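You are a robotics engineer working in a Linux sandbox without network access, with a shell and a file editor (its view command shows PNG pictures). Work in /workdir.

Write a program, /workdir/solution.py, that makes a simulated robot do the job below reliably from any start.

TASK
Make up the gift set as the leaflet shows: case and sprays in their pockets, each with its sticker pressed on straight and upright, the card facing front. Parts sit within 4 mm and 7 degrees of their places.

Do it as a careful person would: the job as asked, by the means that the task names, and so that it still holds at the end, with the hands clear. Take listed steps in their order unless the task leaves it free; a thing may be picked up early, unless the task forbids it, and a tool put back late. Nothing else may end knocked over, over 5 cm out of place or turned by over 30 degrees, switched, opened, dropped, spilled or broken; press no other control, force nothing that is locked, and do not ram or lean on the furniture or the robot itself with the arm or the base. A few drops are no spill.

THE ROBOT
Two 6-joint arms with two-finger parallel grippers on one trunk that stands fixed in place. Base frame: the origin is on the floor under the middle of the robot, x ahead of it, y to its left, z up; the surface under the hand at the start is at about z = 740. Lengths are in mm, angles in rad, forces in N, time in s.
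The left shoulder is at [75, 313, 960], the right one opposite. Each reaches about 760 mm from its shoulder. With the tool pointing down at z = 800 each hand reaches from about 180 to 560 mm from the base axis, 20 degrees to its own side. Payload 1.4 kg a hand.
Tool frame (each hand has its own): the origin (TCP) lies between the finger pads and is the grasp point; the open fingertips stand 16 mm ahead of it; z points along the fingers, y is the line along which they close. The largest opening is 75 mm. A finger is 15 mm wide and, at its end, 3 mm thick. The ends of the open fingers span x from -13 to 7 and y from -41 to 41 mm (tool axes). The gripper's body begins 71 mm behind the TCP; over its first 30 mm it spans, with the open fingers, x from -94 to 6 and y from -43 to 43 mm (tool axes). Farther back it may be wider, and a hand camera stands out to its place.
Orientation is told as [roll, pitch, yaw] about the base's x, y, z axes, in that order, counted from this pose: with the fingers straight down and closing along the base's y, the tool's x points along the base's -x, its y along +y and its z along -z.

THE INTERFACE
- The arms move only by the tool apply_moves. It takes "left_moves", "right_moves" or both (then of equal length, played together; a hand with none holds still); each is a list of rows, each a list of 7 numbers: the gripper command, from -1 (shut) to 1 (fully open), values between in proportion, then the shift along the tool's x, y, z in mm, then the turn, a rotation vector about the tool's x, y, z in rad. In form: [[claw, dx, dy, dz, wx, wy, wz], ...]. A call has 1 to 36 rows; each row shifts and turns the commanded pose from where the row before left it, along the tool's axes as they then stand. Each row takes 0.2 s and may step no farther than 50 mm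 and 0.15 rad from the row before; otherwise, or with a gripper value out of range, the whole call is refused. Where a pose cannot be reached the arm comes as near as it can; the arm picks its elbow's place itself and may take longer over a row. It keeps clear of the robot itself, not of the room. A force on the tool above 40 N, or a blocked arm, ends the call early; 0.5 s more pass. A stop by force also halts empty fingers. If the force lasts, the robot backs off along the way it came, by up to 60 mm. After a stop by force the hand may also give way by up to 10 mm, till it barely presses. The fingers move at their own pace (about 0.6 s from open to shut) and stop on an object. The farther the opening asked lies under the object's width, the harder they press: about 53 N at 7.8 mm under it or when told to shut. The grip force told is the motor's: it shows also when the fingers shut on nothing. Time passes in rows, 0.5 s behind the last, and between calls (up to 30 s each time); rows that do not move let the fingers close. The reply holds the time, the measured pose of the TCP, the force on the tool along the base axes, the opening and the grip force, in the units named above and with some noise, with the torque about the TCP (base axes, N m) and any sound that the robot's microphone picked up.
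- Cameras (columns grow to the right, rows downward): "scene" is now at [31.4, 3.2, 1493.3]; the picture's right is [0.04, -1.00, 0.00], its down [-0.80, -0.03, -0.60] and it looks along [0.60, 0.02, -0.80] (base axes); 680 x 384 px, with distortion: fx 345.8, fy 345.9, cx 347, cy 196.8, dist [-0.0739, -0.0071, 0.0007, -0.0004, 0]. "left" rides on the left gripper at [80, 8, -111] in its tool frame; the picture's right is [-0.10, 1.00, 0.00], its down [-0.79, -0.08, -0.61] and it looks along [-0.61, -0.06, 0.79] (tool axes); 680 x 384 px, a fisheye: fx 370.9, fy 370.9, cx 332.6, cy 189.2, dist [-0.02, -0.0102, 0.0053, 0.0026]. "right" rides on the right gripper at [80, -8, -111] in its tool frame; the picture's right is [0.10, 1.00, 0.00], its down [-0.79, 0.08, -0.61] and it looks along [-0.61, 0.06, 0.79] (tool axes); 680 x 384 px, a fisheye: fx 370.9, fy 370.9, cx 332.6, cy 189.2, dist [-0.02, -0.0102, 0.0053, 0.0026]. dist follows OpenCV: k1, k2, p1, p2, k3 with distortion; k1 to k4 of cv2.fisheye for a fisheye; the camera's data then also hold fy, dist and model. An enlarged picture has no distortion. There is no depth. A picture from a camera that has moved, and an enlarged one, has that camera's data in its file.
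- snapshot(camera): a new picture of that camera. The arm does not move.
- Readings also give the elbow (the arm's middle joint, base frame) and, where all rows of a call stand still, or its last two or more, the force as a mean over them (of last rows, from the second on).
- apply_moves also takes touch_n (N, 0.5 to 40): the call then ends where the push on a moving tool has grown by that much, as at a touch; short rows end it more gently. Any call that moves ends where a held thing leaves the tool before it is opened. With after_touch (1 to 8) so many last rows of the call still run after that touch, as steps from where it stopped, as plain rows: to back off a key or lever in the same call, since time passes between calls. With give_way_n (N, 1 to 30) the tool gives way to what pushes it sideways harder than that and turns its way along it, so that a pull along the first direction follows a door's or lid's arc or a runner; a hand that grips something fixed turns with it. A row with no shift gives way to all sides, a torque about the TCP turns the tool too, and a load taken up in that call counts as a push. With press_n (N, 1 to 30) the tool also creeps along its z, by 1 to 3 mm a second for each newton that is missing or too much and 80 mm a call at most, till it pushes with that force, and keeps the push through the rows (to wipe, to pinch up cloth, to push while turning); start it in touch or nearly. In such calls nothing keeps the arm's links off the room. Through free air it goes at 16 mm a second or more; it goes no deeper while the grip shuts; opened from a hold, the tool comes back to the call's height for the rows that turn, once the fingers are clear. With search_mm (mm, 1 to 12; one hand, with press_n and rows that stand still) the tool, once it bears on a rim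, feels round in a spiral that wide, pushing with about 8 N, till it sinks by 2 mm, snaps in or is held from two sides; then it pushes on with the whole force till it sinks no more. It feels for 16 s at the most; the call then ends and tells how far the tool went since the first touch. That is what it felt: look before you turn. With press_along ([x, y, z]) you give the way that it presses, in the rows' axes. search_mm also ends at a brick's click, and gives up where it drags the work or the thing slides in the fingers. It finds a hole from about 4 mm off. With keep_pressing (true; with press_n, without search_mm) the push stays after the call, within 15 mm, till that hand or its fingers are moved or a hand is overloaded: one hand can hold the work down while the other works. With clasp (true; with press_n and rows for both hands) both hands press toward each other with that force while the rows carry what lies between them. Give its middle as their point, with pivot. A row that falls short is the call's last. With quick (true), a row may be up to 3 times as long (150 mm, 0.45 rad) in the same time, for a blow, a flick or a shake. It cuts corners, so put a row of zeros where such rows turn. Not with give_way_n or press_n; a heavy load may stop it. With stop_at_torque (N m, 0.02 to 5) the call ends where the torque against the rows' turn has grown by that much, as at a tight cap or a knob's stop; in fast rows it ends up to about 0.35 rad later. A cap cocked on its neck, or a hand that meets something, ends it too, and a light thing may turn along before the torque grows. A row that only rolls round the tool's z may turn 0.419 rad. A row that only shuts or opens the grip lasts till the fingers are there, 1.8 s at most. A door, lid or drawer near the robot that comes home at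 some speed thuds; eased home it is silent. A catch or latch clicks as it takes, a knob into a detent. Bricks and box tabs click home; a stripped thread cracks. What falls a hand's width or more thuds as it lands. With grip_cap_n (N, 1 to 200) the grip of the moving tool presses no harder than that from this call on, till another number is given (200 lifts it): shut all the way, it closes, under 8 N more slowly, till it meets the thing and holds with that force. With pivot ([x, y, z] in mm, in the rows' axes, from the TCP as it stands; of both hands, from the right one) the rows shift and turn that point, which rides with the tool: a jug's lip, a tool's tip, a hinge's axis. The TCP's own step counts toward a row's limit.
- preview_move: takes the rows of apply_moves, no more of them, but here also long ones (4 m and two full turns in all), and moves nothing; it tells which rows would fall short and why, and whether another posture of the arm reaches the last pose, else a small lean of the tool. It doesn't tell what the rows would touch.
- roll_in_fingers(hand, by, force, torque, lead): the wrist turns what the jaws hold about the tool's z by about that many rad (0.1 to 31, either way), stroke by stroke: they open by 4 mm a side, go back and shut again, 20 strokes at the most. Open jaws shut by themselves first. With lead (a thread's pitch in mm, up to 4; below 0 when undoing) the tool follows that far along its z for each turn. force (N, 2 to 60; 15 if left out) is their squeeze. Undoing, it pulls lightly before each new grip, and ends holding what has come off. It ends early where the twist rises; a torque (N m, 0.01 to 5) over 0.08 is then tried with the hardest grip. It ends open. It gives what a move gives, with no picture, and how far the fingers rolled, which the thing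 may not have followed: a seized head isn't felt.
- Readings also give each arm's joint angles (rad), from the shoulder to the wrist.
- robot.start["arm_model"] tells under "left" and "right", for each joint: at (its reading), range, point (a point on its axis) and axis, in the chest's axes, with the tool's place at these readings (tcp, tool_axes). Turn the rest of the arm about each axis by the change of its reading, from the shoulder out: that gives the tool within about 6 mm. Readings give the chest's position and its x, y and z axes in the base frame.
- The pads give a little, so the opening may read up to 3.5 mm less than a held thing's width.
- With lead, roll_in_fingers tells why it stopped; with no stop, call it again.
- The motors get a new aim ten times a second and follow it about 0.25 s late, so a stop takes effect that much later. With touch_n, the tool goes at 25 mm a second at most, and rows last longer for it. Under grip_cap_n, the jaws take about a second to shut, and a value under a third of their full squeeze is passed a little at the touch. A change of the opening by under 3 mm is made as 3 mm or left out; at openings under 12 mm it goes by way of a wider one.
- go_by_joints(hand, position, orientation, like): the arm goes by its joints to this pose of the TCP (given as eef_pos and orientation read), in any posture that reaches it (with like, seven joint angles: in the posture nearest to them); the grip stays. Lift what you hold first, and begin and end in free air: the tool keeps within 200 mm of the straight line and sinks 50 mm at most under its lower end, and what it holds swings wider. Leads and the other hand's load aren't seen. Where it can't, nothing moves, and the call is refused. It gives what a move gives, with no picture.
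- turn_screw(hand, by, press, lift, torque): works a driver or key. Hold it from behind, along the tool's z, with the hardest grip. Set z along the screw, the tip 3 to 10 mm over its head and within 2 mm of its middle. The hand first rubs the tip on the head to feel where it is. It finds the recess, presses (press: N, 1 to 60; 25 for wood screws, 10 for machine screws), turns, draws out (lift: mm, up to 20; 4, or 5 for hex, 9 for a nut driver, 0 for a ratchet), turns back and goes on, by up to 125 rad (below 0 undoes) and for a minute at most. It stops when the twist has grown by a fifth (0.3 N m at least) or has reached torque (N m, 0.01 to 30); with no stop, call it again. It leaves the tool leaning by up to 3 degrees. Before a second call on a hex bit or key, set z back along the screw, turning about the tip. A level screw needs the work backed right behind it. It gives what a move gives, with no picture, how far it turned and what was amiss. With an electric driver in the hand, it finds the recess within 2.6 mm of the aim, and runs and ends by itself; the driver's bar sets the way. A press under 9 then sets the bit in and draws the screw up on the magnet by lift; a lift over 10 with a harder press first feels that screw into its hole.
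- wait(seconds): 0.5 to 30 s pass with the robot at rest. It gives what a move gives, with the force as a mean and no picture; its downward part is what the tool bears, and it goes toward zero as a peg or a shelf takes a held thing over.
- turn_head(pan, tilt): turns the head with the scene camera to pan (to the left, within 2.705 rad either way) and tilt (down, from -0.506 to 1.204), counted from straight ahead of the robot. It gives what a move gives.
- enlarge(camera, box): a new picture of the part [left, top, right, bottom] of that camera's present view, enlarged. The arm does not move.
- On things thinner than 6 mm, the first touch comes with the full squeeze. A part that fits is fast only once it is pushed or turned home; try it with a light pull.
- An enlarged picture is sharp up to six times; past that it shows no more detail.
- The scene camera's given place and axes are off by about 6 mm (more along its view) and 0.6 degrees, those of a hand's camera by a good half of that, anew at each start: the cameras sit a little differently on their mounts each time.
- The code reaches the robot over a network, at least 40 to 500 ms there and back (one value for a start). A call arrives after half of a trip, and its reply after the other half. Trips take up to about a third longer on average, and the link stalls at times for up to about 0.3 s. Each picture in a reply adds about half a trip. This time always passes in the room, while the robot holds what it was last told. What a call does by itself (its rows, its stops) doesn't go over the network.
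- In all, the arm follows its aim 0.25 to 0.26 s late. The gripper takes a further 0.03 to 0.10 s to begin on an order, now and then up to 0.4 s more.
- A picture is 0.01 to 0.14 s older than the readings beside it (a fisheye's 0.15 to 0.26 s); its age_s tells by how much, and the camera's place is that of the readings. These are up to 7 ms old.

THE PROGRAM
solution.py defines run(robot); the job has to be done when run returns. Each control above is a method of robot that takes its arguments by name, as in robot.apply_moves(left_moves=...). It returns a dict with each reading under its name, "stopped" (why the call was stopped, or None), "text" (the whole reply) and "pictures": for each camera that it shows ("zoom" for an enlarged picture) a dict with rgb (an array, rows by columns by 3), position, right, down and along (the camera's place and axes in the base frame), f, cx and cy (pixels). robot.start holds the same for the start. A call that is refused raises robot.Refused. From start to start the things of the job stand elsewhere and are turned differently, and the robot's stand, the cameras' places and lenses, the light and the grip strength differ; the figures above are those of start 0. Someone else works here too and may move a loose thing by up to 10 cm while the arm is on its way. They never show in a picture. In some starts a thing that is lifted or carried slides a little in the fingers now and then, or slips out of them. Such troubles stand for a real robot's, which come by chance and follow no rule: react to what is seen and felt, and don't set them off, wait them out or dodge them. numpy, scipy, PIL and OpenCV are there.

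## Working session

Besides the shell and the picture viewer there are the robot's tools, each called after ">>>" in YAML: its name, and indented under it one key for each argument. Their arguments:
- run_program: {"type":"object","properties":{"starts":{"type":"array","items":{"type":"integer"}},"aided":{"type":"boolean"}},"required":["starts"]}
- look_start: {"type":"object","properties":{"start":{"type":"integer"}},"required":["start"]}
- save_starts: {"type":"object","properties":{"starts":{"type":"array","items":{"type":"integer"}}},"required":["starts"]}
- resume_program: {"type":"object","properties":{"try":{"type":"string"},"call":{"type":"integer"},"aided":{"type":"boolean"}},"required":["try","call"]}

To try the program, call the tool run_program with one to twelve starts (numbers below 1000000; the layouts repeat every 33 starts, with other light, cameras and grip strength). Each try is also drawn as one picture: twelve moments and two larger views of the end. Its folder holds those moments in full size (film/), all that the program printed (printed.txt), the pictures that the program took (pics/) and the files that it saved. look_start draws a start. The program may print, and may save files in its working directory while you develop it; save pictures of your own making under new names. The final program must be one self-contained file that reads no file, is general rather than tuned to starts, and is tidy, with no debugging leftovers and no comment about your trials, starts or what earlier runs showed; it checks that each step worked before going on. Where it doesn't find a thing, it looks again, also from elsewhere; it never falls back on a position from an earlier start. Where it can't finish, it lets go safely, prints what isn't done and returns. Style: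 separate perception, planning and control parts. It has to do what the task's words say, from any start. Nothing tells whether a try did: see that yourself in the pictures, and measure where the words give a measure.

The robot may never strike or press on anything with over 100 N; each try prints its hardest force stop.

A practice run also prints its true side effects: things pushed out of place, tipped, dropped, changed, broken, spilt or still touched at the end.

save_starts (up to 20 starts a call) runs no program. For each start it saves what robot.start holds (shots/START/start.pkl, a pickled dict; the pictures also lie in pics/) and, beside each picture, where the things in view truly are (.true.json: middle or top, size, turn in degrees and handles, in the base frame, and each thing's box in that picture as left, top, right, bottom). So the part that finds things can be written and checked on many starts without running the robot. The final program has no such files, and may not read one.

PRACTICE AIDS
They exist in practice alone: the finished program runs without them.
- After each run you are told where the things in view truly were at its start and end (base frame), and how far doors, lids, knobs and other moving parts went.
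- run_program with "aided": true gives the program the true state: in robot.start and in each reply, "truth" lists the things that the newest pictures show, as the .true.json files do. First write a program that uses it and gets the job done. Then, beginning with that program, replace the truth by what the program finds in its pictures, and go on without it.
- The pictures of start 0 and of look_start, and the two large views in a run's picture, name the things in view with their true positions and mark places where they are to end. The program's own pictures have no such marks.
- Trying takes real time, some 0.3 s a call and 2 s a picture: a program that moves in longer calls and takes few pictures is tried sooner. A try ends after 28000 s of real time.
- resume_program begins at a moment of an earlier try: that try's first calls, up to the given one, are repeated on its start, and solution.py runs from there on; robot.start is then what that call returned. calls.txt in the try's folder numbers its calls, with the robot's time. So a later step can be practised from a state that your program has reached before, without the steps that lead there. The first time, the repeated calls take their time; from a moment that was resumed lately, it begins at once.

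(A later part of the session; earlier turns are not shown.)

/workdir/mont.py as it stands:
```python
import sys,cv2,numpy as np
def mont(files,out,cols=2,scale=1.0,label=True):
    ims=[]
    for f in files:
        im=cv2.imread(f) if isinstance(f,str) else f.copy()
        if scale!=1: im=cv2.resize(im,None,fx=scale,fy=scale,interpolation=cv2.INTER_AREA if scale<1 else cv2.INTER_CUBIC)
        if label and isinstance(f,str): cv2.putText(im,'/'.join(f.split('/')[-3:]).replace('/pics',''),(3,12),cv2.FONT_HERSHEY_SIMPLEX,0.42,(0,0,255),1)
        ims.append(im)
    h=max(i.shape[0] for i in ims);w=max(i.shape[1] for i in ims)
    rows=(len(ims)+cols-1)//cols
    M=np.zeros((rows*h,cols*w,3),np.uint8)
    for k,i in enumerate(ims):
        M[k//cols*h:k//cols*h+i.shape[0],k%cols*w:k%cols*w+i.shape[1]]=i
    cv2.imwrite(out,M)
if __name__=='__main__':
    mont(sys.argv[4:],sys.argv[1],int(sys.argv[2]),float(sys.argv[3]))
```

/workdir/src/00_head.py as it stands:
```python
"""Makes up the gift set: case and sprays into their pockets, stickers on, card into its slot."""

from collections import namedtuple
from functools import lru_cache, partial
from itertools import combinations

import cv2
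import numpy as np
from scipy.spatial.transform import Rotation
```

```bash
cd /workdir && cat src/50_arm.py src/60_plan.py
```

```text
# ---------------------------------------------------------------------------
# Control: kinematics, what the readings miss, and moving an arm
# ---------------------------------------------------------------------------

class Trouble(Exception):
    """A step did not work."""


class Chain:
    """The kinematics of one arm."""

    USED = [0, 1, 3, 4, 5, 6]
    POSTURES = [[0.0, 0.7, 1.7, 0.7, 1.57, 0.0], [0.4, 1.0, 1.5, 0.0, 1.57, 1.5], [0.4, 1.0, 1.5, 0.0, 1.57, -1.5]]
    LEAST_ELBOW = 0.35

    def __init__(self, model, chest):
        self.home = np.array(model["at"])[self.USED]
        self.low, self.high = np.array(model["range"])[self.USED].T
        self.low[2] = max(self.low[2], self.LEAST_ELBOW)
        self.points = np.array(model["point"])[self.USED] + chest
        self.axes = np.array([unit(axis) for axis in np.array(model["axis"])[self.USED]])
        axes = Rotation.from_matrix(np.array(model["tool_axes"]).T).as_matrix()
        self.tool = make_pose(np.array(model["tcp"]) + chest, axes)

    def frames(self, joints):
        """The tool's pose, and a point and the direction of each joint's axis."""
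        turned, shift = np.eye(3), np.zeros(3)
        points, axes = np.empty((6, 3)), np.empty((6, 3))
        for i, angle in enumerate(joints - self.home):
            points[i], axes[i] = turned @ self.points[i] + shift, turned @ self.axes[i]
            turned = turned @ rotation(self.axes[i] * angle)
            shift = points[i] - turned @ self.points[i]
        return make_pose(shift, turned) @ self.tool, points, axes

    def pose(self, joints):
        return self.frames(joints)[0]

    def jacobian(self, joints, point=None):
        pose, points, axes = self.frames(joints)
        return np.vstack([np.cross(axes, (pose[:3, 3] if point is None else point) - points).T, axes.T])

    def follow(self, pose, joints, rounds=40):
        """The joint angles for a pose, found from nearby ones, and the miss in mm."""
        weights = np.array([1, 1, 1, 200, 200, 200.0])
        for _ in range(rounds):
            now, points, axes = self.frames(joints)
            turn = cv2.Rodrigues(pose[:3, :3] @ now[:3, :3].T)[0].ravel()
            miss = np.concatenate([pose[:3, 3] - now[:3, 3], turn]) * weights
            if norm(miss) < 0.03:
                break
            jacobian = np.vstack([np.cross(axes, now[:3, 3] - points).T, axes.T]) * weights[:, None]
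            step = np.linalg.solve(jacobian.T @ jacobian + 25 * np.eye(6), jacobian.T @ miss)
            joints = np.clip(joints + step * min(1, 0.4 / np.abs(step).max()), self.low, self.high)
        return joints, norm(miss)

    def solve(self, pose):
        """The joint angles for a pose, or None if it is out of reach."""
        for posture in self.POSTURES:
            joints, miss = self.follow(pose, np.array(posture), 25)
            if miss < 0.5:
                return joints
        return None

    def leeway(self, joints):
        return min((joints - self.low).min(), (self.high - joints).min())

    def loads(self, joints):
        """The torque of the arm's own weight on each joint, less its usual value (N m)."""
        pose, points, axes = self.frames(joints)
        places = np.vstack([points[2:], transform(pose, [-35, 0, -85])])
        masses = np.array([1.3, 0.65, 0.4, 0.4, 0.7])
        torques = [axes[i] @ np.cross(masses[max(i - 1, 0):] @ (places[max(i - 1, 0):] - points[i]), -Z)
                   for i in range(6)]
        return np.array(torques) * 0.00981 - [0, 9.0, 5.8, 0.8, 0, 0]


class Calibration:
    """A Kalman filter for how the true arm differs from its readings: by an offset, a play
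    and a sag in each joint, a rest that changes as the joint moves, and a shift of the whole."""

    OFFSET, PLAY, SAG, REST, SHIFT = slice(0, 6), slice(6, 12), slice(12, 18), slice(18, 24), slice(24, 27)
    USUAL_PLAY = np.array([5.0, 1.0, 1.0, 2.5, 2.7, 5.0]) * 1e-3
    REST_SPREAD = np.array([2.5, 2.0, 2.5, 4.0, 4.0, 4.0]) * 1e-3

    def __init__(self, chain):
        self.chain = chain
        self.state = np.zeros(27)
        self.state[self.PLAY] = self.USUAL_PLAY
        self.state[self.SAG] = np.array([0, 0.7, 0.7, 7, 7, 0]) * 1e-3
        spread = np.concatenate([np.array([15, 15, 15, 32, 32, 32, 2, 0.7, 0.7, 1.5, 1, 3, 0.1, 0.7, 1.5, 4, 8, 0.1]) * 1e-3,
                                 self.REST_SPREAD, [9.0, 7.0, 1.0]])
        self.covariance = np.diag(spread ** 2)
        self.flank = np.zeros(6)

    def moved(self, change):
        self.flank = np.clip(self.flank + change / np.maximum(self.state[self.PLAY], 1e-3), -1, 1)
        kept = np.ones(27)
        kept[self.REST] = np.exp(-np.maximum(np.abs(change) - 0.001, 0) / 0.4)
        self.state *= kept
        self.covariance *= np.outer(kept, kept)
        self.covariance[self.REST, self.REST] += np.diag((1 - kept[self.REST] ** 2) * self.REST_SPREAD ** 2)

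    def effects(self, joints, flank):
        """The matrix that turns the state into joint errors."""
        return np.hstack([np.eye(6), -np.diag(flank), np.diag(self.chain.loads(joints)), np.eye(6), np.zeros((6, 3))])

    def true_joints(self, joints):
        return joints + self.effects(joints, self.flank) @ self.state

    def pose(self, joints):
        return shifted(self.chain.pose(self.true_joints(joints)), self.state[self.SHIFT])

    def reach(self, pose):
        """The readings at which the tool has about this pose, or None if it is out of reach."""
        goal = self.chain.solve(shifted(pose, -self.state[self.SHIFT]))
        return None if goal is None else goal - self.effects(goal, np.zeros(6)) @ self.state

    def joints_for(self, pose, joints):
        """The readings at which the tool truly has the pose, coming from the given ones."""
        now = self.true_joints(joints)
        pose = shifted(pose, -self.state[self.SHIFT])
        goal, miss = self.chain.follow(pose, now)
        if miss > 3:
            goal = self.chain.solve(pose)
        if goal is None:
            raise Trouble("a pose is out of reach")
        flank = np.where(np.abs(goal - now) > 0.0015, np.sign(goal - now), self.flank)
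        return goal - self.effects(goal, flank) @ self.state

    def sensitivity(self, joints, point):
        """How the state moves the hand, as a twist about the point."""
        point = point - self.state[self.SHIFT]
        matrix = self.chain.jacobian(self.true_joints(joints), point) @ self.effects(joints, self.flank)
        matrix[:3, self.SHIFT] = np.eye(3)
        return matrix

    def doubt(self, joints, point):
        """The covariance of the hand's pose, as a twist about the point."""
        matrix = self.sensitivity(joints, point)
        return matrix @ self.covariance @ matrix.T + np.diag([0.2] * 3 + [0.002] * 3) ** 2

    def correct(self, joints, point, twist, covariance):
        """Takes in a fit that began from `doubt` and found the hand off by this twist."""
        doubt = self.doubt(joints, point)
        gain = self.covariance @ self.sensitivity(joints, point).T @ np.linalg.inv(doubt)
        self.state += gain @ twist
        self.covariance -= gain @ (doubt - covariance) @ gain.T


class Arm:
    """Moves one arm to true poses, allowing for the friction in its joints."""

    FRICTION = np.array([6.0, 15.5, 10.0, 9.0, 9.0, 8.0]) * 1e-3
    DROOP = np.array([0.0, -1.5, -1.5, 0.0, 0.0, 0.0]) * 1e-3

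    def __init__(self, robot, side):
        self.robot, self.side = robot, side
        self.sign = 1 if side == "left" else -1
        self.chain = Chain(robot.start["arm_model"][side], np.array(robot.start["chest position"]))
        self.calibration = Calibration(self.chain)
        self.joints = None
        self.note(robot.start)
        self.command = self.read_pose
        self.claw = 1.0

    @property
    def pose(self):
        return self.calibration.pose(self.joints)

    def note(self, reply):
        """Takes the readings out of a reply."""
        axes = Rotation.from_euler("xyz", reply[self.side + "_orientation"]).as_matrix() @ TOOL_DOWN
        angles = np.array(reply[self.side + "_joint angles"])[Chain.USED]
        self.note_pose(make_pose(reply[self.side + "_eef_pos"], axes), angles)
        self.gap = reply[self.side + "_finger_gap"]
        self.force = np.array(reply[self.side + "_ft_force"])

    def note_pose(self, pose, near=None):
        joints = self.chain.follow(pose, self.joints if near is None else near, 4)[0]
        if self.joints is not None:
            self.calibration.moved(joints - self.joints)
        self.read_pose, self.joints = pose, joints

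    def go_by_joints(self, joints):
        """Goes to these joint angles by the robot's own means, after which its command is known exactly."""
        pose = self.chain.pose(joints)
        position = pose[:3, 3].round(1)
        angles = Rotation.from_matrix(pose[:3, :3] @ TOOL_DOWN).as_euler("xyz").round(3)
        self.note(self.robot.go_by_joints(hand=self.side, position=position.tolist(), orientation=angles.tolist(),
                                          like=np.insert(joints, 2, 0).round(3).tolist()))
        self.command = make_pose(position, Rotation.from_euler("xyz", angles).as_matrix() @ TOOL_DOWN)

    def rows_to(self, pose):
        """Rows that take the command to a pose, rounded as the robot rounds them."""
        begin, rows = self.command, []
        twist = difference(pose, begin)
        count = 1 + int(max(norm(twist[:3]) / 45, norm(twist[3:]) / 0.14))
        for done in range(1, count + 1):
            step = inverse(self.command) @ displaced(begin, twist * done / count)
            shift, turn = step[:3, 3].round(1), rotation_vector(step[:3, :3]).round(3)
            rows.append([self.claw, *shift.tolist(), *turn.tolist()])
            self.command = self.command @ make_pose(shift, rotation(turn))
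        return rows

    def send(self, commands, **options):
        """Plays commanded poses, one a row."""
        rows = [row for pose in commands for row in self.rows_to(pose)]
        for first in range(0, len(rows), 36):
            reply = self.robot.apply_moves(**{self.side + "_moves": rows[first:first + 36]}, **options)
            self.note(reply)
            if reply["stopped"]:
                self.command = self.read_pose
                raise Trouble(f"the {self.side} arm was stopped: {reply['stopped']}")

    def play(self, path, extra=0.0):
        """Follows joint angles, each joint's aim leading it by what its friction takes."""
        way, commands = np.zeros(6), []
        for before, joints in zip([self.joints, *path], path):
            way = np.clip(way + (joints - before) / 0.002, -1, 1)
            aim = joints + way * self.FRICTION + self.DROOP + extra
            commands.append(self.chain.pose(np.clip(aim, self.chain.low, self.chain.high)))
        self.send(commands)

    def paces(self, goal, speed):
        """The shares of the way to a goal, row by row, with a gentle start and end; speed in mm a row."""
        twist = difference(self.chain.pose(goal), self.read_pose)
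        length = max(norm(twist[:3]), 120 * norm(twist[3:]), 100 * np.abs(goal - self.joints).max())
        count = 1 + int(1.2 * length / speed)
        shares = np.arange(1, count + 1) / count
        return 0.5 * shares + 0.25 * (1 - np.cos(np.pi * shares))

    def swing(self, pose, speed=25.0):
        """Goes to a pose by the joints."""
        goal = self.calibration.joints_for(pose, self.joints)
        self.play([self.joints + (goal - self.joints) * share for share in self.paces(goal, speed)])

    def move(self, pose, speed=12.0, extra=0.0):
        """Goes to a pose in a straight line. Returns by how much each joint fell short."""
        goal = self.calibration.joints_for(pose, self.joints)
        start, begin = self.joints, self.read_pose
        twist = difference(self.chain.pose(goal), begin)
        self.play([self.chain.follow(displaced(begin, twist * share), start + (goal - start) * share, 6)[0]
                   for share in self.paces(goal, speed)], extra)
        return goal - self.joints

    def miss(self, pose, tolerance):
        """The distance from a pose as a share of the tolerance (mm along x, y, z)."""
        twist = difference(pose, self.pose)
        return max(norm(twist[:3] / tolerance), norm(twist[3:]) / rad(1.0), abs(twist[5]) / rad(0.6))

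    def settle(self, pose, tolerance=(1.0, 1.0, 1.5), tries=8):
        """Corrects the pose till it is within the tolerance. Returns whether it is."""
        extra = np.zeros(6)
        for _ in range(tries):
            if self.miss(pose, tolerance) <= 1:
                break
            extra = np.clip(extra + 0.3 * self.move(pose, 5.0, extra), -0.015, 0.015)
        return self.miss(pose, tolerance) <= 1

    def grip(self, opening, force=200.0):
        """Sets the fingers' opening in mm, and the most they may press."""
        self.claw = float(np.clip(2 * opening / FULL_OPENING - 1, -1, 1))
        self.send([self.command] * 3, grip_cap_n=force)
# ---------------------------------------------------------------------------
# Planning: keeping clear of things
# ---------------------------------------------------------------------------

def hand_pose(position, yaw=0.0, pitch=0.0):
    """The tool pointing down, then pitched forward and turned (degrees)."""
    return make_pose(position, rotation(Z * rad(yaw)) @ rotation(-Y * rad(pitch)) @ TOOL_DOWN)


def rest_pose(arm):
    return hand_pose([250, 430 * arm.sign, 900])


def watching_pose(scene):
    """A pose from which the right hand's camera sees the box from the side."""
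    return scene.box @ hand_pose([-45, -215, 130], 85, 45)


def fill(bodies):
    """Points all over some convex bodies."""
    points = []
    for corners in bodies:
        for first, second in combinations(corners, 2):
            points.append(np.linspace(first, second, 2 + int(norm(second - first) / 7)))
    points = np.vstack(bodies + points)
    return points[np.unique((points / [6, 3, 6]).round(), axis=0, return_index=True)[1]]


@lru_cache(maxsize=None)
def hand_points(gap):
    return fill(hand_bodies(gap))


def part_points(part):
    return fill([cuboid(*corners) for corners in part_blocks(part)])


class Obstacles:
    """The things of a scene as blocks, but for one that is being handled."""

    def __init__(self, scene, but=None, other_arm=None):
        self.blocks = []
        self.add(np.eye(4), (0, -900, 0), (1000, 900, TABLE_Z))
        self.add(np.eye(4), (WORK_HIGH[0], -900, 0), (1000, 900, 1100))
        middle, half = np.array(MAT_MIDDLE), np.array(MAT_SIZE) / 2
        self.add(scene.box, (*(middle - half), -50), (*(middle + half), MAT_Z - BOX_Z))
        half = np.array(BOX_SIZE) / 2
        self.add(scene.box, (*-half, -50), (*half, 0))
        for corner in half * [[1, 1], [1, -1], [-1, 1], [-1, -1]]:
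            self.add(scene.box, (*(corner - 20), -50), (*(corner + 20), -7))
        for part in PARTS:
            if part is not but and part.name in scene.places:
                for low, high in part_blocks(part):
                    self.add(scene.places[part.name], low, high)
        for sticker in STICKERS:
            if sticker is not but and sticker.name in scene.places:
                near = -sticker.size[0] / 2
                self.add(scene.places[sticker.name], (near, -40, -70), (near + 90, 40, 0))
        if scene.card is not None and but != "card":
            self.add(scene.card, (-6, -CARD_WIDTH / 2, 0), (6, CARD_WIDTH / 2, CARD_HEIGHT))
            self.add(scene.card, (-14, -92, 0), (14, 92, BAR_TOP_Z - BAR_FLOOR_Z))
        if other_arm is not None:
            for body in hand_bodies(other_arm.gap):
                self.add(other_arm.pose, body.min(0), body.max(0))

    def add(self, pose, low, high):
        self.blocks.append((inverse(pose @ make_pose(np.add(low, high) / 2)), np.subtract(high, low) / 2))

    def clearance(self, points, poses):
        """The least distance from the blocks that some points have at any of the poses."""
        least = np.inf
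        for pose in poses:
            for frame, half in self.blocks:
                beyond = np.abs(transform(frame @ pose, points)) - half
                least = min(least, (norm(np.maximum(beyond, 0), axis=1) + np.minimum(beyond.max(1), 0)).min())
        return least


def strain(arm, poses):
    """A cost for being stretched or near a joint's stop at the worst of some poses."""
    worst = 0.0
    for pose in poses:
        joints = arm.calibration.reach(pose)
        if joints is None or arm.chain.leeway(joints) < 0.05:
            return np.inf
        worst = max(worst, 3 * ramp(joints[2], 1.0, 0.4) ** 2 + 2 * ramp(arm.chain.leeway(joints), 0.2, 0.05))
    return worst


def plan_route(arm, goal, obstacles, load=np.empty((0, 3))):
    """Poses through which the arm can swing to a goal, with its hand and load clear of things."""
    points = np.vstack([hand_points(5 * round(arm.gap / 5)), load])
    begin = arm.pose
    room = min(14.0, obstacles.clearance(points, [begin, goal]) - 2)
    routes = [[]]
    for rise in (20, 45, 80, 130):
        for back in (0, -rise):
            above = [shifted(pose, [back, 0, rise]) for pose in (begin, goal)]
            routes += [above[:1], above[1:], above]
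    routes += [[*route, rest_pose(arm)] for route in ([], [shifted(begin, [0, 0, 45])])]
    for route in routes:
        stops = [arm.joints] + [arm.calibration.reach(pose) for pose in route + [goal]]
        if all(joints is not None for joints in stops):
            way = (np.linspace(first, second, 2 + int(np.abs(second - first).max() / 0.05))
                   for first, second in zip(stops, stops[1:]))
            if all(obstacles.clearance(points, [arm.calibration.pose(joints)]) >= room for leg in way for joints in leg):
                return route + [goal]
    raise Trouble(f"the {arm.side} hand has no clear way")


# ---------------------------------------------------------------------------
# Planning: how to grip a part, and where to take it
# ---------------------------------------------------------------------------

Transfer = namedtuple("Transfer", "grasp opening goal")
Transfer.__doc__ = """The tool's pose in the part's frame, the fingers' opening, and the pose to put the part in."""

HOVER = make_pose([20, 0, -85])
CLOSE_BY = make_pose([10, 0, -45])


def grasps(part):
    """Ways to grip a part by its sides with the fingertips above its pocket, each with a cost."""
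    for flip in (0, np.pi):
        for pitch in (-20, -10, 0, 10, 15, 20, 25, 30, 35, 40, 45):
            axes = rotation(-Y * rad(pitch)) @ rotation(Z * flip) @ TOOL_DOWN
            lowest = (np.vstack(finger_sections(0, 1)) @ axes.T)[:, 2].min()
            height = part.depth + 3.5 - part.size[2] / 2 - lowest
            yield make_pose([part.balance - 10 * axes[0, 2], 0, height], axes), abs(pitch - 10) / 25


def grasp_cost(arm, obstacles, tool, opening):
    """What it costs to come to a tool pose with the fingers open, or to leave it."""
    way = [tool, tool @ CLOSE_BY, tool @ HOVER]
    room = obstacles.clearance(hand_points(opening), way)
    if room < 0.5:
        return np.inf
    return strain(arm, [tool, way[2], shifted(tool, [0, 0, 45])]) + 2 * ramp(room, 6, 0.5)


def resting_places(scene, part, obstacles):
    """Free places to put a part down on, nearest first, and least turned from its pocket first."""
    here = scene.places[part.name][:3, 3]
    spots = [here] + [transform(scene.box, [x, y, 0]) for x in (-10, -35, -180) for y in range(200, 341, 35)]
    spots.sort(key=lambda spot: norm(spot[:2] - here[:2]) + 100 * (scene.ground(spot) != MAT_Z))
    points = part_points(part)
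    for yaw in (0, 30, -30, 60, -60, 75, -75, 90, -90):
        for spot in spots:
            pose = flat_pose([*spot[:2], scene.ground(spot) + part.size[2] / 2], yaw_of(scene.box) + rad(yaw))
            grounds = {scene.ground(corner) for corner in transform(pose, cuboid(*part_blocks(part)[0]) * 0.8)}
            if len(grounds) == 1 and BOX_Z not in grounds and obstacles.clearance(points[points[:, 2] > 0], [pose]) > 6:
                yield pose


def plan_transfer(arm, scene, part):
    """The best way to take a part to its pocket, or else to a place from which it can be gripped for that."""
    obstacles = Obstacles(scene, part)
    narrow = part.size[1] + 12
    openings = {min(part.size[1] + 22, FULL_OPENING): 0.0, narrow: 0.7}
    pocket = scene.pocket(part)

    def pick_cost(pose, grasp):
        return min((grasp_cost(arm, obstacles, pose @ grasp, opening) + cost, opening) for opening, cost in openings.items())

    picks, fitting = [], []
    for grasp, cost in grasps(part):
        picking, opening = pick_cost(scene.places[part.name], grasp)
        placing = grasp_cost(arm, obstacles, pocket @ grasp, narrow)
        if np.isfinite(placing):
            fitting.append(grasp)
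        if np.isfinite(picking):
            picks.append((cost + picking + placing, cost + picking, Transfer(grasp, opening, pocket)))
    if any(np.isfinite(pick[0]) for pick in picks):
        return min(picks, key=lambda pick: pick[0])[2]
    picks = [pick[2] for pick in sorted(picks, key=lambda pick: pick[1])[:6]]
    for place in resting_places(scene, part, obstacles) if picks else []:
        if any(pick_cost(place, grasp)[0] < 2 for grasp in fitting[:3]):
            for pick in picks:
                if grasp_cost(arm, obstacles, place @ pick.grasp, narrow) < 2:
                    return pick._replace(goal=place)
    raise Trouble(f"the {part.name} lies where it cannot be gripped")
```

```bash
cd /workdir && cat src/70_job.py dev.py exp.py ed.py lg.sh showf.py
```

```text
# ---------------------------------------------------------------------------
# Control: the two hands at work
# ---------------------------------------------------------------------------

class Workplace:
    """The arms, the cameras and the scene, with the moves that all steps use."""

    def __init__(self, robot):
        self.left, self.right = Arm(robot, "left"), Arm(robot, "right")
        self.cameras = {arm: HandCamera(robot, arm) for arm in (self.left, self.right)}
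        self.head = HeadCamera(robot)
        self.scene = Scene(self.head)

    def prepare(self):
        """Clears the view, finds the things and calibrates both hands on the box."""
        for arm, camera in self.cameras.items():
            arm.go_by_joints(arm.chain.solve(rest_pose(arm)))
            arm.grip(FULL_OPENING)
            if not camera.find_mount():
                arm.swing(shifted(rest_pose(arm), [60, -60 * arm.sign, -30]))
                camera.find_mount()
        self.find_box()
        for part in PARTS:
            self.scene.search_part(part, self.head)
        for sticker in STICKERS:
            self.scene.search_sticker(sticker, self.head)
        self.scene.search_card(self.head)
        for arm in self.cameras:
            self.calibrate(arm)
            self.rest(arm)

    def find_box(self):
        for pan, tilt in [(0.0, 0.95), (0.3, 0.85), (-0.3, 0.85), (0.0, 1.1)]:
            self.head.turn(pan, tilt)
            if self.scene.find_box():
                return
        raise Trouble("the gift box was not found")

    def calibrate(self, arm):
        sightings = 0
        for x, y, z, yaw, pitch in [(-100, 55, 128, -20, 5), (-60, 35, 98, 0, 25), (-90, 0, 130, 25, 15), (-80, 60, 140, -50, 20)]:
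            self.travel(arm, self.scene.box @ hand_pose([x, y * arm.sign, z], yaw * arm.sign, pitch))
            sightings += self.sight_box(arm)
            if sightings == 3:
                break
        if not sightings:
            raise Trouble(f"the {arm.side} hand's camera does not see the gift box")

    def sight_box(self, arm):
        camera = self.cameras[arm]
        return self.scene.sight_box(camera, camera.look(self.scene.box_outline(), 10))

    def watch_from_side(self):
        """Places the right hand so that its camera sees what the left one does over the box."""
        if self.right.miss(watching_pose(self.scene), (15, 15, 15)) > 5:
            self.travel(self.right, watching_pose(self.scene))
            self.right.grip(FULL_OPENING)
            self.sight_box(self.right)
            self.sight_box(self.right)

    def side_view(self, points, margin=15.0):
        view = self.cameras[self.right].look(points, margin)
        self.scene.hide_nearer(view, np.mean(points, 0))
        for body in hand_bodies(self.left.gap):
            view.hide(transform(self.left.pose, body))
        return view

    def other(self, arm):
        return self.right if arm is self.left else self.left

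    def travel(self, arm, goal, but=None, load=np.empty((0, 3)), speed=25.0):
        """Swings an arm to a pose on a clear way."""
        for pose in plan_route(arm, goal, Obstacles(self.scene, but, self.other(arm)), load):
            arm.swing(pose, speed)

    def rest(self, arm):
        if norm(arm.pose[:3, 3] - rest_pose(arm)[:3, 3]) > 30:
            self.travel(arm, rest_pose(arm))

    def back_off(self, arm, distance=45.0):
        """Draws a hand back along its fingers."""
        arm.move(arm.pose @ make_pose([0, 0, -distance]))

    def search(self, search, what, viewpoints):
        """Runs a search with the head's camera, and then with a hand's from several places."""
        for arm in self.cameras:
            self.rest(arm)
        if search(self.head):
            return
        for x, y in viewpoints:
            arm = self.left if y >= 0 else self.right
            middle = transform(self.scene.box, [x, y, 0])
            self.rest(self.other(arm))
            self.travel(arm, hand_pose([min(middle[0] - 40, 450), middle[1], 930], 0, 15))
            if search(self.cameras[arm], middle + cuboid((-130, -130, 0), (130, 130, 0))):
                return
        raise Trouble(f"the {what} was not found")


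class PartStep:
    """Puts a part into its pocket with the left hand."""

    def __init__(self, workplace, part):
        self.workplace, self.part = workplace, part
        self.scene, self.arm = workplace.scene, workplace.left
        self.camera = workplace.cameras[self.arm]
        self.held = self.origin = None

    @property
    def place(self):
        return self.scene.places[self.part.name]

    def do(self):
        trouble = Trouble(f"the {self.part.name} does not go into its pocket")
        for _ in range(8):
            if self.part.name not in self.scene.places:
                self.workplace.search(partial(self.scene.search_part, self.part), self.part.name,
                                      [(0, 280), (0, 0), (0, 420), (-150, 200)])
            if self.scene.is_seated(self.part):
                return
            try:
                self.workplace.watch_from_side()
                transfer = self.approach()
                self.pick(transfer)
                self.put(transfer.goal)
                self.check(transfer)
            except Trouble as error:
                trouble = error
                self.recover()
        if not self.scene.is_seated(self.part):
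            raise trouble

    def refit(self):
        """Looks at the lying part again. Returns whether it is where it was thought to be."""
        before = self.place
        views = [self.camera.look(self.scene.outline(self.part), 12)]
        if self.scene.over_box(before):
            views.append(self.workplace.side_view(self.scene.outline(self.part)))
        if not self.scene.accept(self.part, self.scene.fit_part(self.part, views, before)):
            area = before[:3, 3] + cuboid((-150, -150, 0), (150, 150, 0))
            if not self.scene.search_part(self.part, self.camera, area):
                raise Trouble(f"the {self.part.name} is no longer where it was")
        twist = difference(self.place, before)
        return norm(twist[:3]) < 12 and norm(twist[3:]) < rad(8)

    def approach(self):
        """Brings the open fingers around the part, following it if it is moved. Returns the plan."""
        for _ in range(4):
            transfer = plan_transfer(self.arm, self.scene, self.part)
            self.workplace.travel(self.arm, self.place @ transfer.grasp @ HOVER)
            self.arm.grip(transfer.opening)
            if not self.refit():
                continue
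            self.arm.move(self.place @ transfer.grasp @ CLOSE_BY)
            if self.refit():
                self.arm.move(self.place @ transfer.grasp, 8.0)
                if self.arm.settle(self.place @ transfer.grasp, (2.5, 2.0, 1.5), 4) or \
                        self.arm.miss(self.place @ transfer.grasp, (4.0, 3.0, 3.0)) < 1.5:
                    return transfer
            self.workplace.back_off(self.arm)
        raise Trouble(f"the fingers do not get around the {self.part.name}")

    def is_gripped(self):
        return abs(self.arm.gap - self.part.size[1] + 1) < 4

    def pick(self, transfer):
        self.arm.grip(0)
        if not self.is_gripped():
            raise Trouble(f"the fingers missed the {self.part.name}")
        self.origin = self.arm.pose
        self.held = inverse(transfer.grasp)
        self.held[[0, 2], 3] = (inverse(self.arm.pose) @ self.place)[[0, 2], 3]
        del self.scene.places[self.part.name]
        self.arm.move(shifted(self.arm.pose, [0, 0, 40]), 8.0)
        self.look_at_load()

    def look_at_load(self, with_box=False):
        """Finds how the part sits in the fingers now, and, over the box, how the hand stands."""
        outline = self.scene.outline(self.part, self.arm.pose @ self.held)
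        views = [self.camera.look(outline, 45 if with_box else 15)]
        if with_box:
            self.scene.sight_box(self.camera, views[0], outline)
            views.append(self.workplace.side_view(outline))
        for shift, turn in [(3.0, 4.0), (10.0, 15.0)]:
            freedom = freedom_of((shift, 0.7, shift), (0.7, turn, 0.7), self.arm.pose[:3, :3])
            fit = fit_outline(views, self.part.pieces, self.arm.pose @ self.held, freedom)
            if trusted(fit, 0.5) and self.is_gripped():
                self.held = inverse(self.arm.pose) @ fit.pose
                return
        raise Trouble(f"the {self.part.name} is not seen in the fingers")

    def tool_for(self, goal, height):
        return shifted(goal, [0, 0, height]) @ inverse(self.held)

    def put(self, goal):
        """Sets the part down, and lets go once it is all the way down."""
        in_box = self.scene.ground(goal[:3, 3]) == BOX_Z
        rim = self.part.depth if in_box else 0.0
        load = transform(self.held, part_points(self.part))
        self.workplace.travel(self.arm, self.tool_for(goal, rim + 28), self.part, load, 18.0)
        for _ in range(4):
            self.look_at_load(in_box)
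            self.arm.move(self.tool_for(goal, rim + 8), 8.0)
            self.look_at_load(in_box)
            if in_box:
                self.arm.move(self.tool_for(goal, rim + 4), 5.0)
                self.arm.settle(self.tool_for(goal, rim + 4), (1.0, 1.0, 3.0))
            self.arm.move(self.tool_for(goal, -4), 4.0)
            if self.arm.pose[2, 3] - self.tool_for(goal, 0)[2, 3] < 3.5:
                self.scene.places[self.part.name] = goal
                self.let_go()
                return
            self.arm.move(self.tool_for(goal, rim + 20), 8.0)
        raise Trouble(f"the {self.part.name} does not go down")

    def let_go(self):
        self.arm.grip(self.part.size[1] + 12)
        self.held = None
        self.workplace.back_off(self.arm, 30)

    def check(self, transfer):
        """Looks at the part where it was put."""
        self.arm.move(transfer.goal @ transfer.grasp @ HOVER)
        self.arm.grip(FULL_OPENING)
        if self.scene.is_seated(self.part):
            self.workplace.sight_box(self.arm)
        self.refit()

    def recover(self):
        """Takes a part that is still held back to where it came from, and frees the hand."""
        if self.held is not None and self.is_gripped():
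            load = transform(self.held, part_points(self.part))
            self.arm.move(shifted(self.arm.pose, [0, 0, 20]))
            self.workplace.travel(self.arm, shifted(self.origin, [0, 0, 40]), self.part, load, 18.0)
            self.arm.move(self.origin, 5.0)
        self.let_go()
        self.scene.places.pop(self.part.name, None)
# ---- dev hooks (not part of the final program)
import pickle,os,time,sys
np.set_printoptions(precision=2,suppress=True,linewidth=200)
class Dev: n=0;calls=0;t=0;robot=None;tag=''
def log(*a):
    with open('log.txt','a') as f: print('[%d %.0fs]'%(Dev.calls,Dev.t),*a,file=f)
def fmt(T): return '%s rpy%s'%(T[:3,3].round(1),np.degrees(Rotation.from_matrix(T[:3,:3]).as_euler('xyz')).round(1))
def tw(e): return '%s %sdeg'%(e[:3].round(1),np.degrees(e[3:]).round(1))
class Spy:
    def __init__(s,r): s._r=r;s.start=r.start;s.Refused=r.Refused;Dev.robot=s;s.truth={}
    def __getattr__(s,k):
        def f(**kw):
            Dev.calls+=1;r=getattr(s._r,k)(**kw);Dev.t=r.get('time_s',Dev.t);s.last=r
            for t in r.get('truth') or []: s.truth[t['name']]=t
            if r.get('stopped'): log('STOPPED',k,r['stopped'])
            extra=[l for l in r['text'].split('\n') if not l.startswith(('left','right','chest','head pan','time_s')) and 'times; it has' not in l and l!='taken']
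            if extra: log('TEXT',extra)
            return r
        return f
_vi=View.__init__
def _view_init(s,p,pose,gains=None):
    _vi(s,p,pose,gains);Dev.n+=1;s.n=Dev.n
    cv2.imwrite('v%03d.png'%Dev.n,np.asarray(p['rgb'])[...,::-1])
    
    pickle.dump(dict(f=p['f'],cx=p['cx'],cy=p['cy'],pose=pose,gains=gains,truth=dict(Dev.robot.truth)),open('v%03d.pkl'%Dev.n,'wb'))
View.__init__=_view_init
_fo=fit_outline
def fit_outline(views,pieces,pose,freedom,spacing=2.0,floor=-np.inf):
    F=_fo(views,pieces,pose,freedom,spacing,floor);Dev.k=getattr(Dev,'k',0)+1
    if sys._getframe(2).f_code.co_name=='<genexpr>': Dev.k-=1;return F
    log(' fit',Dev.k,sys._getframe(1).f_code.co_name,'v',[v.n for v in views],'sup %.2f seen %.2f'%(F.support,F.seen),'d',tw(difference(F.pose,pose)),'->',fmt(F.pose))
    pickle.dump(dict(views=[(v.n,v.pose,v.hidden) for v in views],pieces=[(p.corners,getattr(p.test,'__name__',''),p.solid) for p in pieces],pose=pose,freedom=freedom,spacing=spacing,floor=floor,fit=tuple(F)),open('f%03d.pkl'%Dev.k,'wb'))
    return F
class _P(pickle.Pickler):
    def persistent_id(s,o): return 'robot' if isinstance(o,Spy) else ('G:'+o.__name__ if (isinstance(o,type) or callable(o)) and getattr(o,'__name__',None) in globals() and globals()[o.__name__] is o and getattr(o,'__module__','')==__name__ else None)
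class _U(pickle.Unpickler):
    def persistent_load(s,i): return Dev.robot if i=='robot' else globals()[i[2:]]
def checkpoint(name,obj):
    _P(open('cp_%s.pkl'%name,'wb')).dump((Dev.calls,obj));log('CHECKPOINT',name,'call',Dev.calls)
def restore(run,name):
    Dev.calls,obj=_U(open('/workdir/runs/%s/cp_%s.pkl'%(run,name),'rb')).load();return obj
_move=Arm.move
def _move2(s,pose,speed=12.0,extra=0.0):
    p0=s.pose;r=_move(s,pose,speed,extra);by=sys._getframe(1).f_code.co_name
    with open('moves.txt','a') as f: print(Dev.calls,s.side[0],by,'to',pose[:3,3].round(1),'len %.1f'%norm(pose[:3,3]-p0[:3,3]),'err',tw(difference(s.pose,pose)),'F',s.force,'gap',s.gap,file=f)
    return r
Arm.move=_move2

_ti=Trouble.__init__
def _t_init(s,*a): _ti(s,*a);sys._getframe(1).f_code.co_name!='do' and log('TROUBLE',*a)
Trouble.__init__=_t_init
def tpose(name):
    t=[v for k,v in Dev.robot.truth.items() if name in k]
    if not t: return np.eye(4),0
    t=t[0];return flat_pose(t['centre'],rad(t['yaw']+90))@make_pose([0,7.5*('spray' in t['name']),0]),t['tilt']
def vs(W,name,pose):
    """believed pose against truth, both in the box frame"""
    if not Dev.robot.truth: return ''
    B=tpose('gift box')[0] if any('gift box' in k for k in Dev.robot.truth) else make_pose([500,265+tpose('navy')[0][1,3],760])
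    T,tilt=tpose(name);T=inverse(shifted(B,[0,0,12]))@T;P=inverse(W.scene.box)@pose
    return 'TRUE %s yaw %.0f tilt %s | believed %s'%(T[:3,3].round(1),np.degrees(yaw_of(T)),tilt,fmt(P))
def trace(cls,name,after=None):
    f=getattr(cls,name)
    def g(s,*a,**k):
        log('>',cls.__name__,name);r=f(s,*a,**k)
        if after: log('  ',name,after(s,r))
        return r
    setattr(cls,name,g)
_key=lambda s:s.part.name.split()[0]+(' mask' if s.part is CASE else ' pocket')
trace(PartStep,'refit',lambda s,r:vs(s,_key(s),s.place))
trace(PartStep,'look_at_load',lambda s,r:vs(s,_key(s),s.arm.pose@s.held)+' held '+fmt(s.held))
trace(PartStep,'approach',lambda s,r:fmt(r.grasp)+' goal '+fmt(r.goal))
for n in('put','let_go','recover'): trace(PartStep,n)
def run(robot):
    robot=Spy(robot);W=Workplace(robot);W.prepare();checkpoint('prepared',W)
    for p in PARTS:
        try: PartStep(W,p).do()
        except Trouble as e: print('FAILED',e)
    W.rest(W.left);checkpoint('parts',W)
def sub(f,*pairs):
    f='/workdir/'+f;s=open(f).read()
    for a,b in zip(pairs[::2],pairs[1::2]):
        assert s.count(a)==1,(f,a,s.count(a))
        s=s.replace(a,b)
    open(f,'w').write(s)
def between(f,a,b,new):
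    f='/workdir/'+f;s=open(f).read();assert s.count(a)==1,(f,a,s.count(a));i=s.index(a);j=s.index(b,i+1) if b else len(s)
    open(f,'w').write(s[:i]+new+s[j:])
# lg.sh RUN pattern
grep -E "$2" runs/$1*/log.txt | sed 's/^runs\/[0-9]*_start//; s/\/log.txt//; s/  */ /g; s/\[ /[/g' | cut -c1-${3:-170}
# showf.py RUN cols scale [fit numbers]: draws fits of a run into pics/a.png
import sys,glob,pickle,os
exec(open('/workdir/src/00_head.py').read())
for f in ('10_geometry','20_models','30_fit'): exec(open(f'/workdir/src/{f}.py').read())
from mont import mont
def loadview(run,n):
    d=pickle.load(open(f'{run}/v{n:03d}.pkl','rb'));d['rgb']=cv2.imread(f'{run}/v{n:03d}.png')[...,::-1]
    v=View(d,d['pose']);v.raw=np.ascontiguousarray(d['rgb'][...,::-1]);v.truth=d['truth'];v.n=n;return v
def draw(v,pieces,pose,col=(0,0,255),im=None,sp=2.):
    im=v.raw.copy() if im is None else im
    for h in v.hidden: cv2.polylines(im,[h.clip(-5e3,5e3).astype(np.int32)],True,(0,200,0),1)
    for P,N in outline_samples(v,pieces,pose,sp):
        for u in v.project(P):
            if abs(u).max()<2000: cv2.circle(im,tuple(int(x) for x in u*8),8,col,-1,cv2.LINE_AA,3)
    return im
def rundir(r): return sorted(glob.glob(f'/workdir/runs/{r}*'))[0]
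def sel(s,alls):
    if not s: return alls
    o=[]
    for p in s.split(','):
        if '-' in p: a,b=p.split('-');o+=[k for k in alls if int(a)<=k<=int(b)]
        else: o.append(int(p))
    return o
if __name__=='__main__':
    run=rundir(sys.argv[1]);ims=[];arg=sys.argv[4] if len(sys.argv)>4 else ''
    if arg.startswith('v'):
        for n in sel(arg[1:],sorted(int(f[-7:-4]) for f in glob.glob(run+'/v*.png'))):
            im=cv2.imread(f'{run}/v{n:03d}.png');cv2.putText(im,f'v{n}',(4,24),0,.8,(0,0,255),2);ims.append(im)
    else:
      for k in sel(arg,sorted(int(f[-7:-4]) for f in glob.glob(run+'/f*.pkl'))):
        d=pickle.load(open(f'{run}/f{k:03d}.pkl','rb'));P=[Piece(c,None,s) for c,_,s in d['pieces']]
        for n,pose,hid in d['views']:
            v=loadview(run,n);v.pose=pose;v.hidden=hid
            im=draw(v,P,d['pose'],(255,120,0),sp=5.);im=draw(v,P,d['fit'][0],im=im,sp=2.5)
            cv2.putText(im,f'f{k} v{n} {d["fit"][1]:.2f}',(4,24),0,.8,(0,0,255),2);ims.append(im)
    mont(ims,'/workdir/pics/a.png',int(sys.argv[2]),float(sys.argv[3]))
```

```bash
cd /workdir && ls runs | tail -5; grep -n -B6 -A2 "TROUBLE" runs/026_start0/log.txt | cut -c1-200 | tail -40; cat explib.py
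```

```text
024_start6
024_start9
025_start5
026_start0
026_start5
--
143-[186 297s]    look_at_load TRUE [-28.6 242.6  32. ] yaw 61 tilt 1 | believed [-25.7 243.9  29.7] rpy[ 1.2  3.3 61. ] held [-7.7 -0.4 22.3] rpy[-179.6  -33.9 -179.6]
144-[186 297s] > PartStep put
145-[188 303s] > PartStep look_at_load
146-[189 303s]  fit 64 fit_landmark v [73] sup 0.88 seen 0.35 d [ 0.9 -1.4  1.3] [-0.2 -0.1 -0.2]deg -> [516.8  -4.1 773.3] rpy[-0.2 -0.1 -0.7]
147-[190 303s]  fit 65 look_at_load v [73, 74] sup 0.40 seen 0.80 d [-0.1 -0.5  2.4] [-0.3 -3.9 -0.5]deg -> [501.4 -85.9 816.8] rpy[-0.4 -3.4 -1.3]
148-[190 303s]  fit 66 look_at_load v [73, 74] sup 0.44 seen 0.80 d [-0.1 -0.3  2.4] [-0.3 -3.8 -0.3]deg -> [501.4 -85.7 816.8] rpy[-0.3 -3.4 -1. ]
149:[190 303s] TROUBLE the blue spray is not seen in the fingers
150-[190 303s] > PartStep recover
151-[193 313s] > PartStep let_go
--
165-[215 348s]    look_at_load TRUE [-28.6 243.6  30. ] yaw 61 tilt 0 | believed [-25.6 245.8  29.7] rpy[ 0.8  0.4 60.8] held [-11.3  -0.6  23.2] rpy[ 179.3  -31.  -179.4]
166-[215 348s] > PartStep put
167-[217 354s] > PartStep look_at_load
168-[218 354s]  fit 73 fit_landmark v [82] sup 0.89 seen 0.34 d [-0.7  0.4 -0.2] [ 0.2  0.1 -0.1]deg -> [515.2  -2.2 771.8] rpy[ 0.2  0.1 -0.6]
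169-[220 354s]  fit 74 look_at_load v [82, 83] sup 0.42 seen 0.79 d [-0.5 -0.   0.5] [-0.9 -0.2  0. ]deg -> [500.1 -83.9 814.8] rpy[-0.6  0.6 -0.8]
170-[220 354s]  fit 75 look_at_load v [82, 83] sup 0.42 seen 0.79 d [-0.5 -0.   0.5] [-0.9 -0.2  0. ]deg -> [500.1 -83.9 814.8] rpy[-0.6  0.6 -0.8]
171:[220 354s] TROUBLE the blue spray is not seen in the fingers
172-[220 354s] > PartStep recover
173-[223 364s] > PartStep let_go
--
187-[244 400s]    look_at_load TRUE [-32.6 243.6  32. ] yaw 61 tilt 1 | believed [-29.9 246.1  31.4] rpy[ 0.9  0.4 61. ] held [-11.   -0.5  21.6] rpy[ 179.4  -31.1 -179.4]
188-[244 400s] > PartStep put
189-[246 406s] > PartStep look_at_load
190-[247 406s]  fit 82 fit_landmark v [91] sup 0.88 seen 0.34 d [-0.7  0.1  0.2] [0.1 0.1 0. ]deg -> [515.3  -2.5 772.2] rpy[ 0.1  0.1 -0.5]
191-[249 406s]  fit 83 look_at_load v [91, 92] sup 0.40 seen 0.79 d [-0.4  0.1  0.7] [-0.  -0.6  0.2]deg -> [499.8 -84.1 815.3] rpy[ 0.1  0.3 -0.8]
192-[249 406s]  fit 84 look_at_load v [91, 92] sup 0.39 seen 0.79 d [-0.4  0.2  0.7] [ 0.  -0.5  0.2]deg -> [499.8 -84.  815.2] rpy[ 0.2  0.3 -0.7]
193:[249 406s] TROUBLE the blue spray is not seen in the fingers
194-[249 406s] > PartStep recover
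195-[252 416s] > PartStep let_go
--
209-[275 452s]    look_at_load TRUE [-32.6 243.5  31. ] yaw 62 tilt 0 | believed [-29.3 244.7  30.4] rpy[ 0.4  0.7 61.4] held [-9.2 -0.4 23.1] rpy[-179.7  -31.3 -179.9]
210-[275 452s] > PartStep put
211-[277 459s] > PartStep look_at_load
212-[278 459s]  fit 91 fit_landmark v [100] sup 0.89 seen 0.35 d [ 0.3 -0.4 -0.1] [-0.1  0.  -0.1]deg -> [516.3  -3.1 771.9] rpy[-0.1  0.  -0.6]
213-[280 459s]  fit 92 look_at_load v [100, 101] sup 0.41 seen 0.80 d [-0.7  0.2  1.3] [ 0.  -1.1  0.3]deg -> [498.4 -81.2 815.3] rpy[ 0.8 -0.1 -0.6]
214-[280 459s]  fit 93 look_at_load v [100, 101] sup 0.41 seen 0.80 d [-0.7  0.1  1.3] [ 0.  -1.1  0.1]deg -> [498.3 -81.3 815.3] rpy[ 0.8 -0.2 -0.7]
215:[280 459s] TROUBLE the blue spray is not seen in the fingers
216-[280 459s] > PartStep recover
217-[283 469s] > PartStep let_go
def warmth(c): return np.log((c[...,0]+10)/(c[...,2]+10))
def rim(i,o): return ramp(i[...,2]/(o[...,2]+5),1.25,1.6)*ramp(warmth(i),.5,.35)*(.55+.45*ramp(warmth(o)-warmth(i),.05,.2))
def slot(i,o): return .5*ramp(o[...,2]/(i[...,2]+5),1.0,1.15)*ramp(warmth(i),.45,.3)
BOX=[Piece(at_height(rounded_rectangle(154,232),0),rim),Piece(at_height(rounded_rectangle(4,163)+[62.5,0],-1),slot)]
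B0=make_pose([500,5,772]);BP=transform(B0,BOX[0].corners)
def down(p,yaw=0,pitch=0): return make_pose(p,rotation(Z*rad(yaw))@rotation(-Y*rad(pitch))@TOOL_DOWN)
def pinch(p,th): return make_pose(p,axes_from([np.cos(rad(th)),0,-np.sin(rad(th))],-Z))
def cub(l,w,h): return np.array([[x*l/2,y*w/2,z*h/2] for x in(-1,1) for y in(-1,1) for z in(-1,1)])
def grasp_in(floor,pitch,along=0):
    A=down([0,0,0],0,pitch)[:3,:3];low=(np.vstack(finger_sections(0,1))@A.T)[:,2].min()
    return make_pose([along-(A@[0,0,10])[0],0,floor-low],A)
def tpose(robot,name):
    t=[v for k,v in robot.truth.items() if name in k][0]
    return flat_pose(t['centre'],rad(t['yaw']+90))@make_pose([0,7.5*('spray' in t['name']),0])
def lookbox(c,extra=(),held=None):
    v=c.look(BP,10)
    for e in extra: v.hide(e)
    if held is not None: v.hide(transform(c.arm.pose,held))
    return c.fit_landmark(v,BOX,B0)
def tipat(p,th): P=pinch(p,th);return shifted(P,-P[:3,2]*16)
def near(c,r=35): return c.look(transform(c.arm.pose,[[0,0,30]]),r)
def presser(p,yaw,pitch):
    P=down(p,yaw,pitch);return shifted(P,-P[:3,:3]@[5,0,16])
def cardpose(p,lean,tilt,flip=1):
    z=np.array([0,-np.sin(rad(lean)),-np.cos(rad(lean))]);P=make_pose(p,rotation(-Y*rad(tilt))@axes_from(z,X*flip));return shifted(P,-P[:3,2]*16)
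def tr(robot,n): t=[v for k,v in robot.truth.items() if n in k][0];return t['centre'],t['yaw'],t['tilt']
```

```bash
cd /workdir && python showf.py 026_start0 2 0.9 65,74
```

```text
(no output)
```

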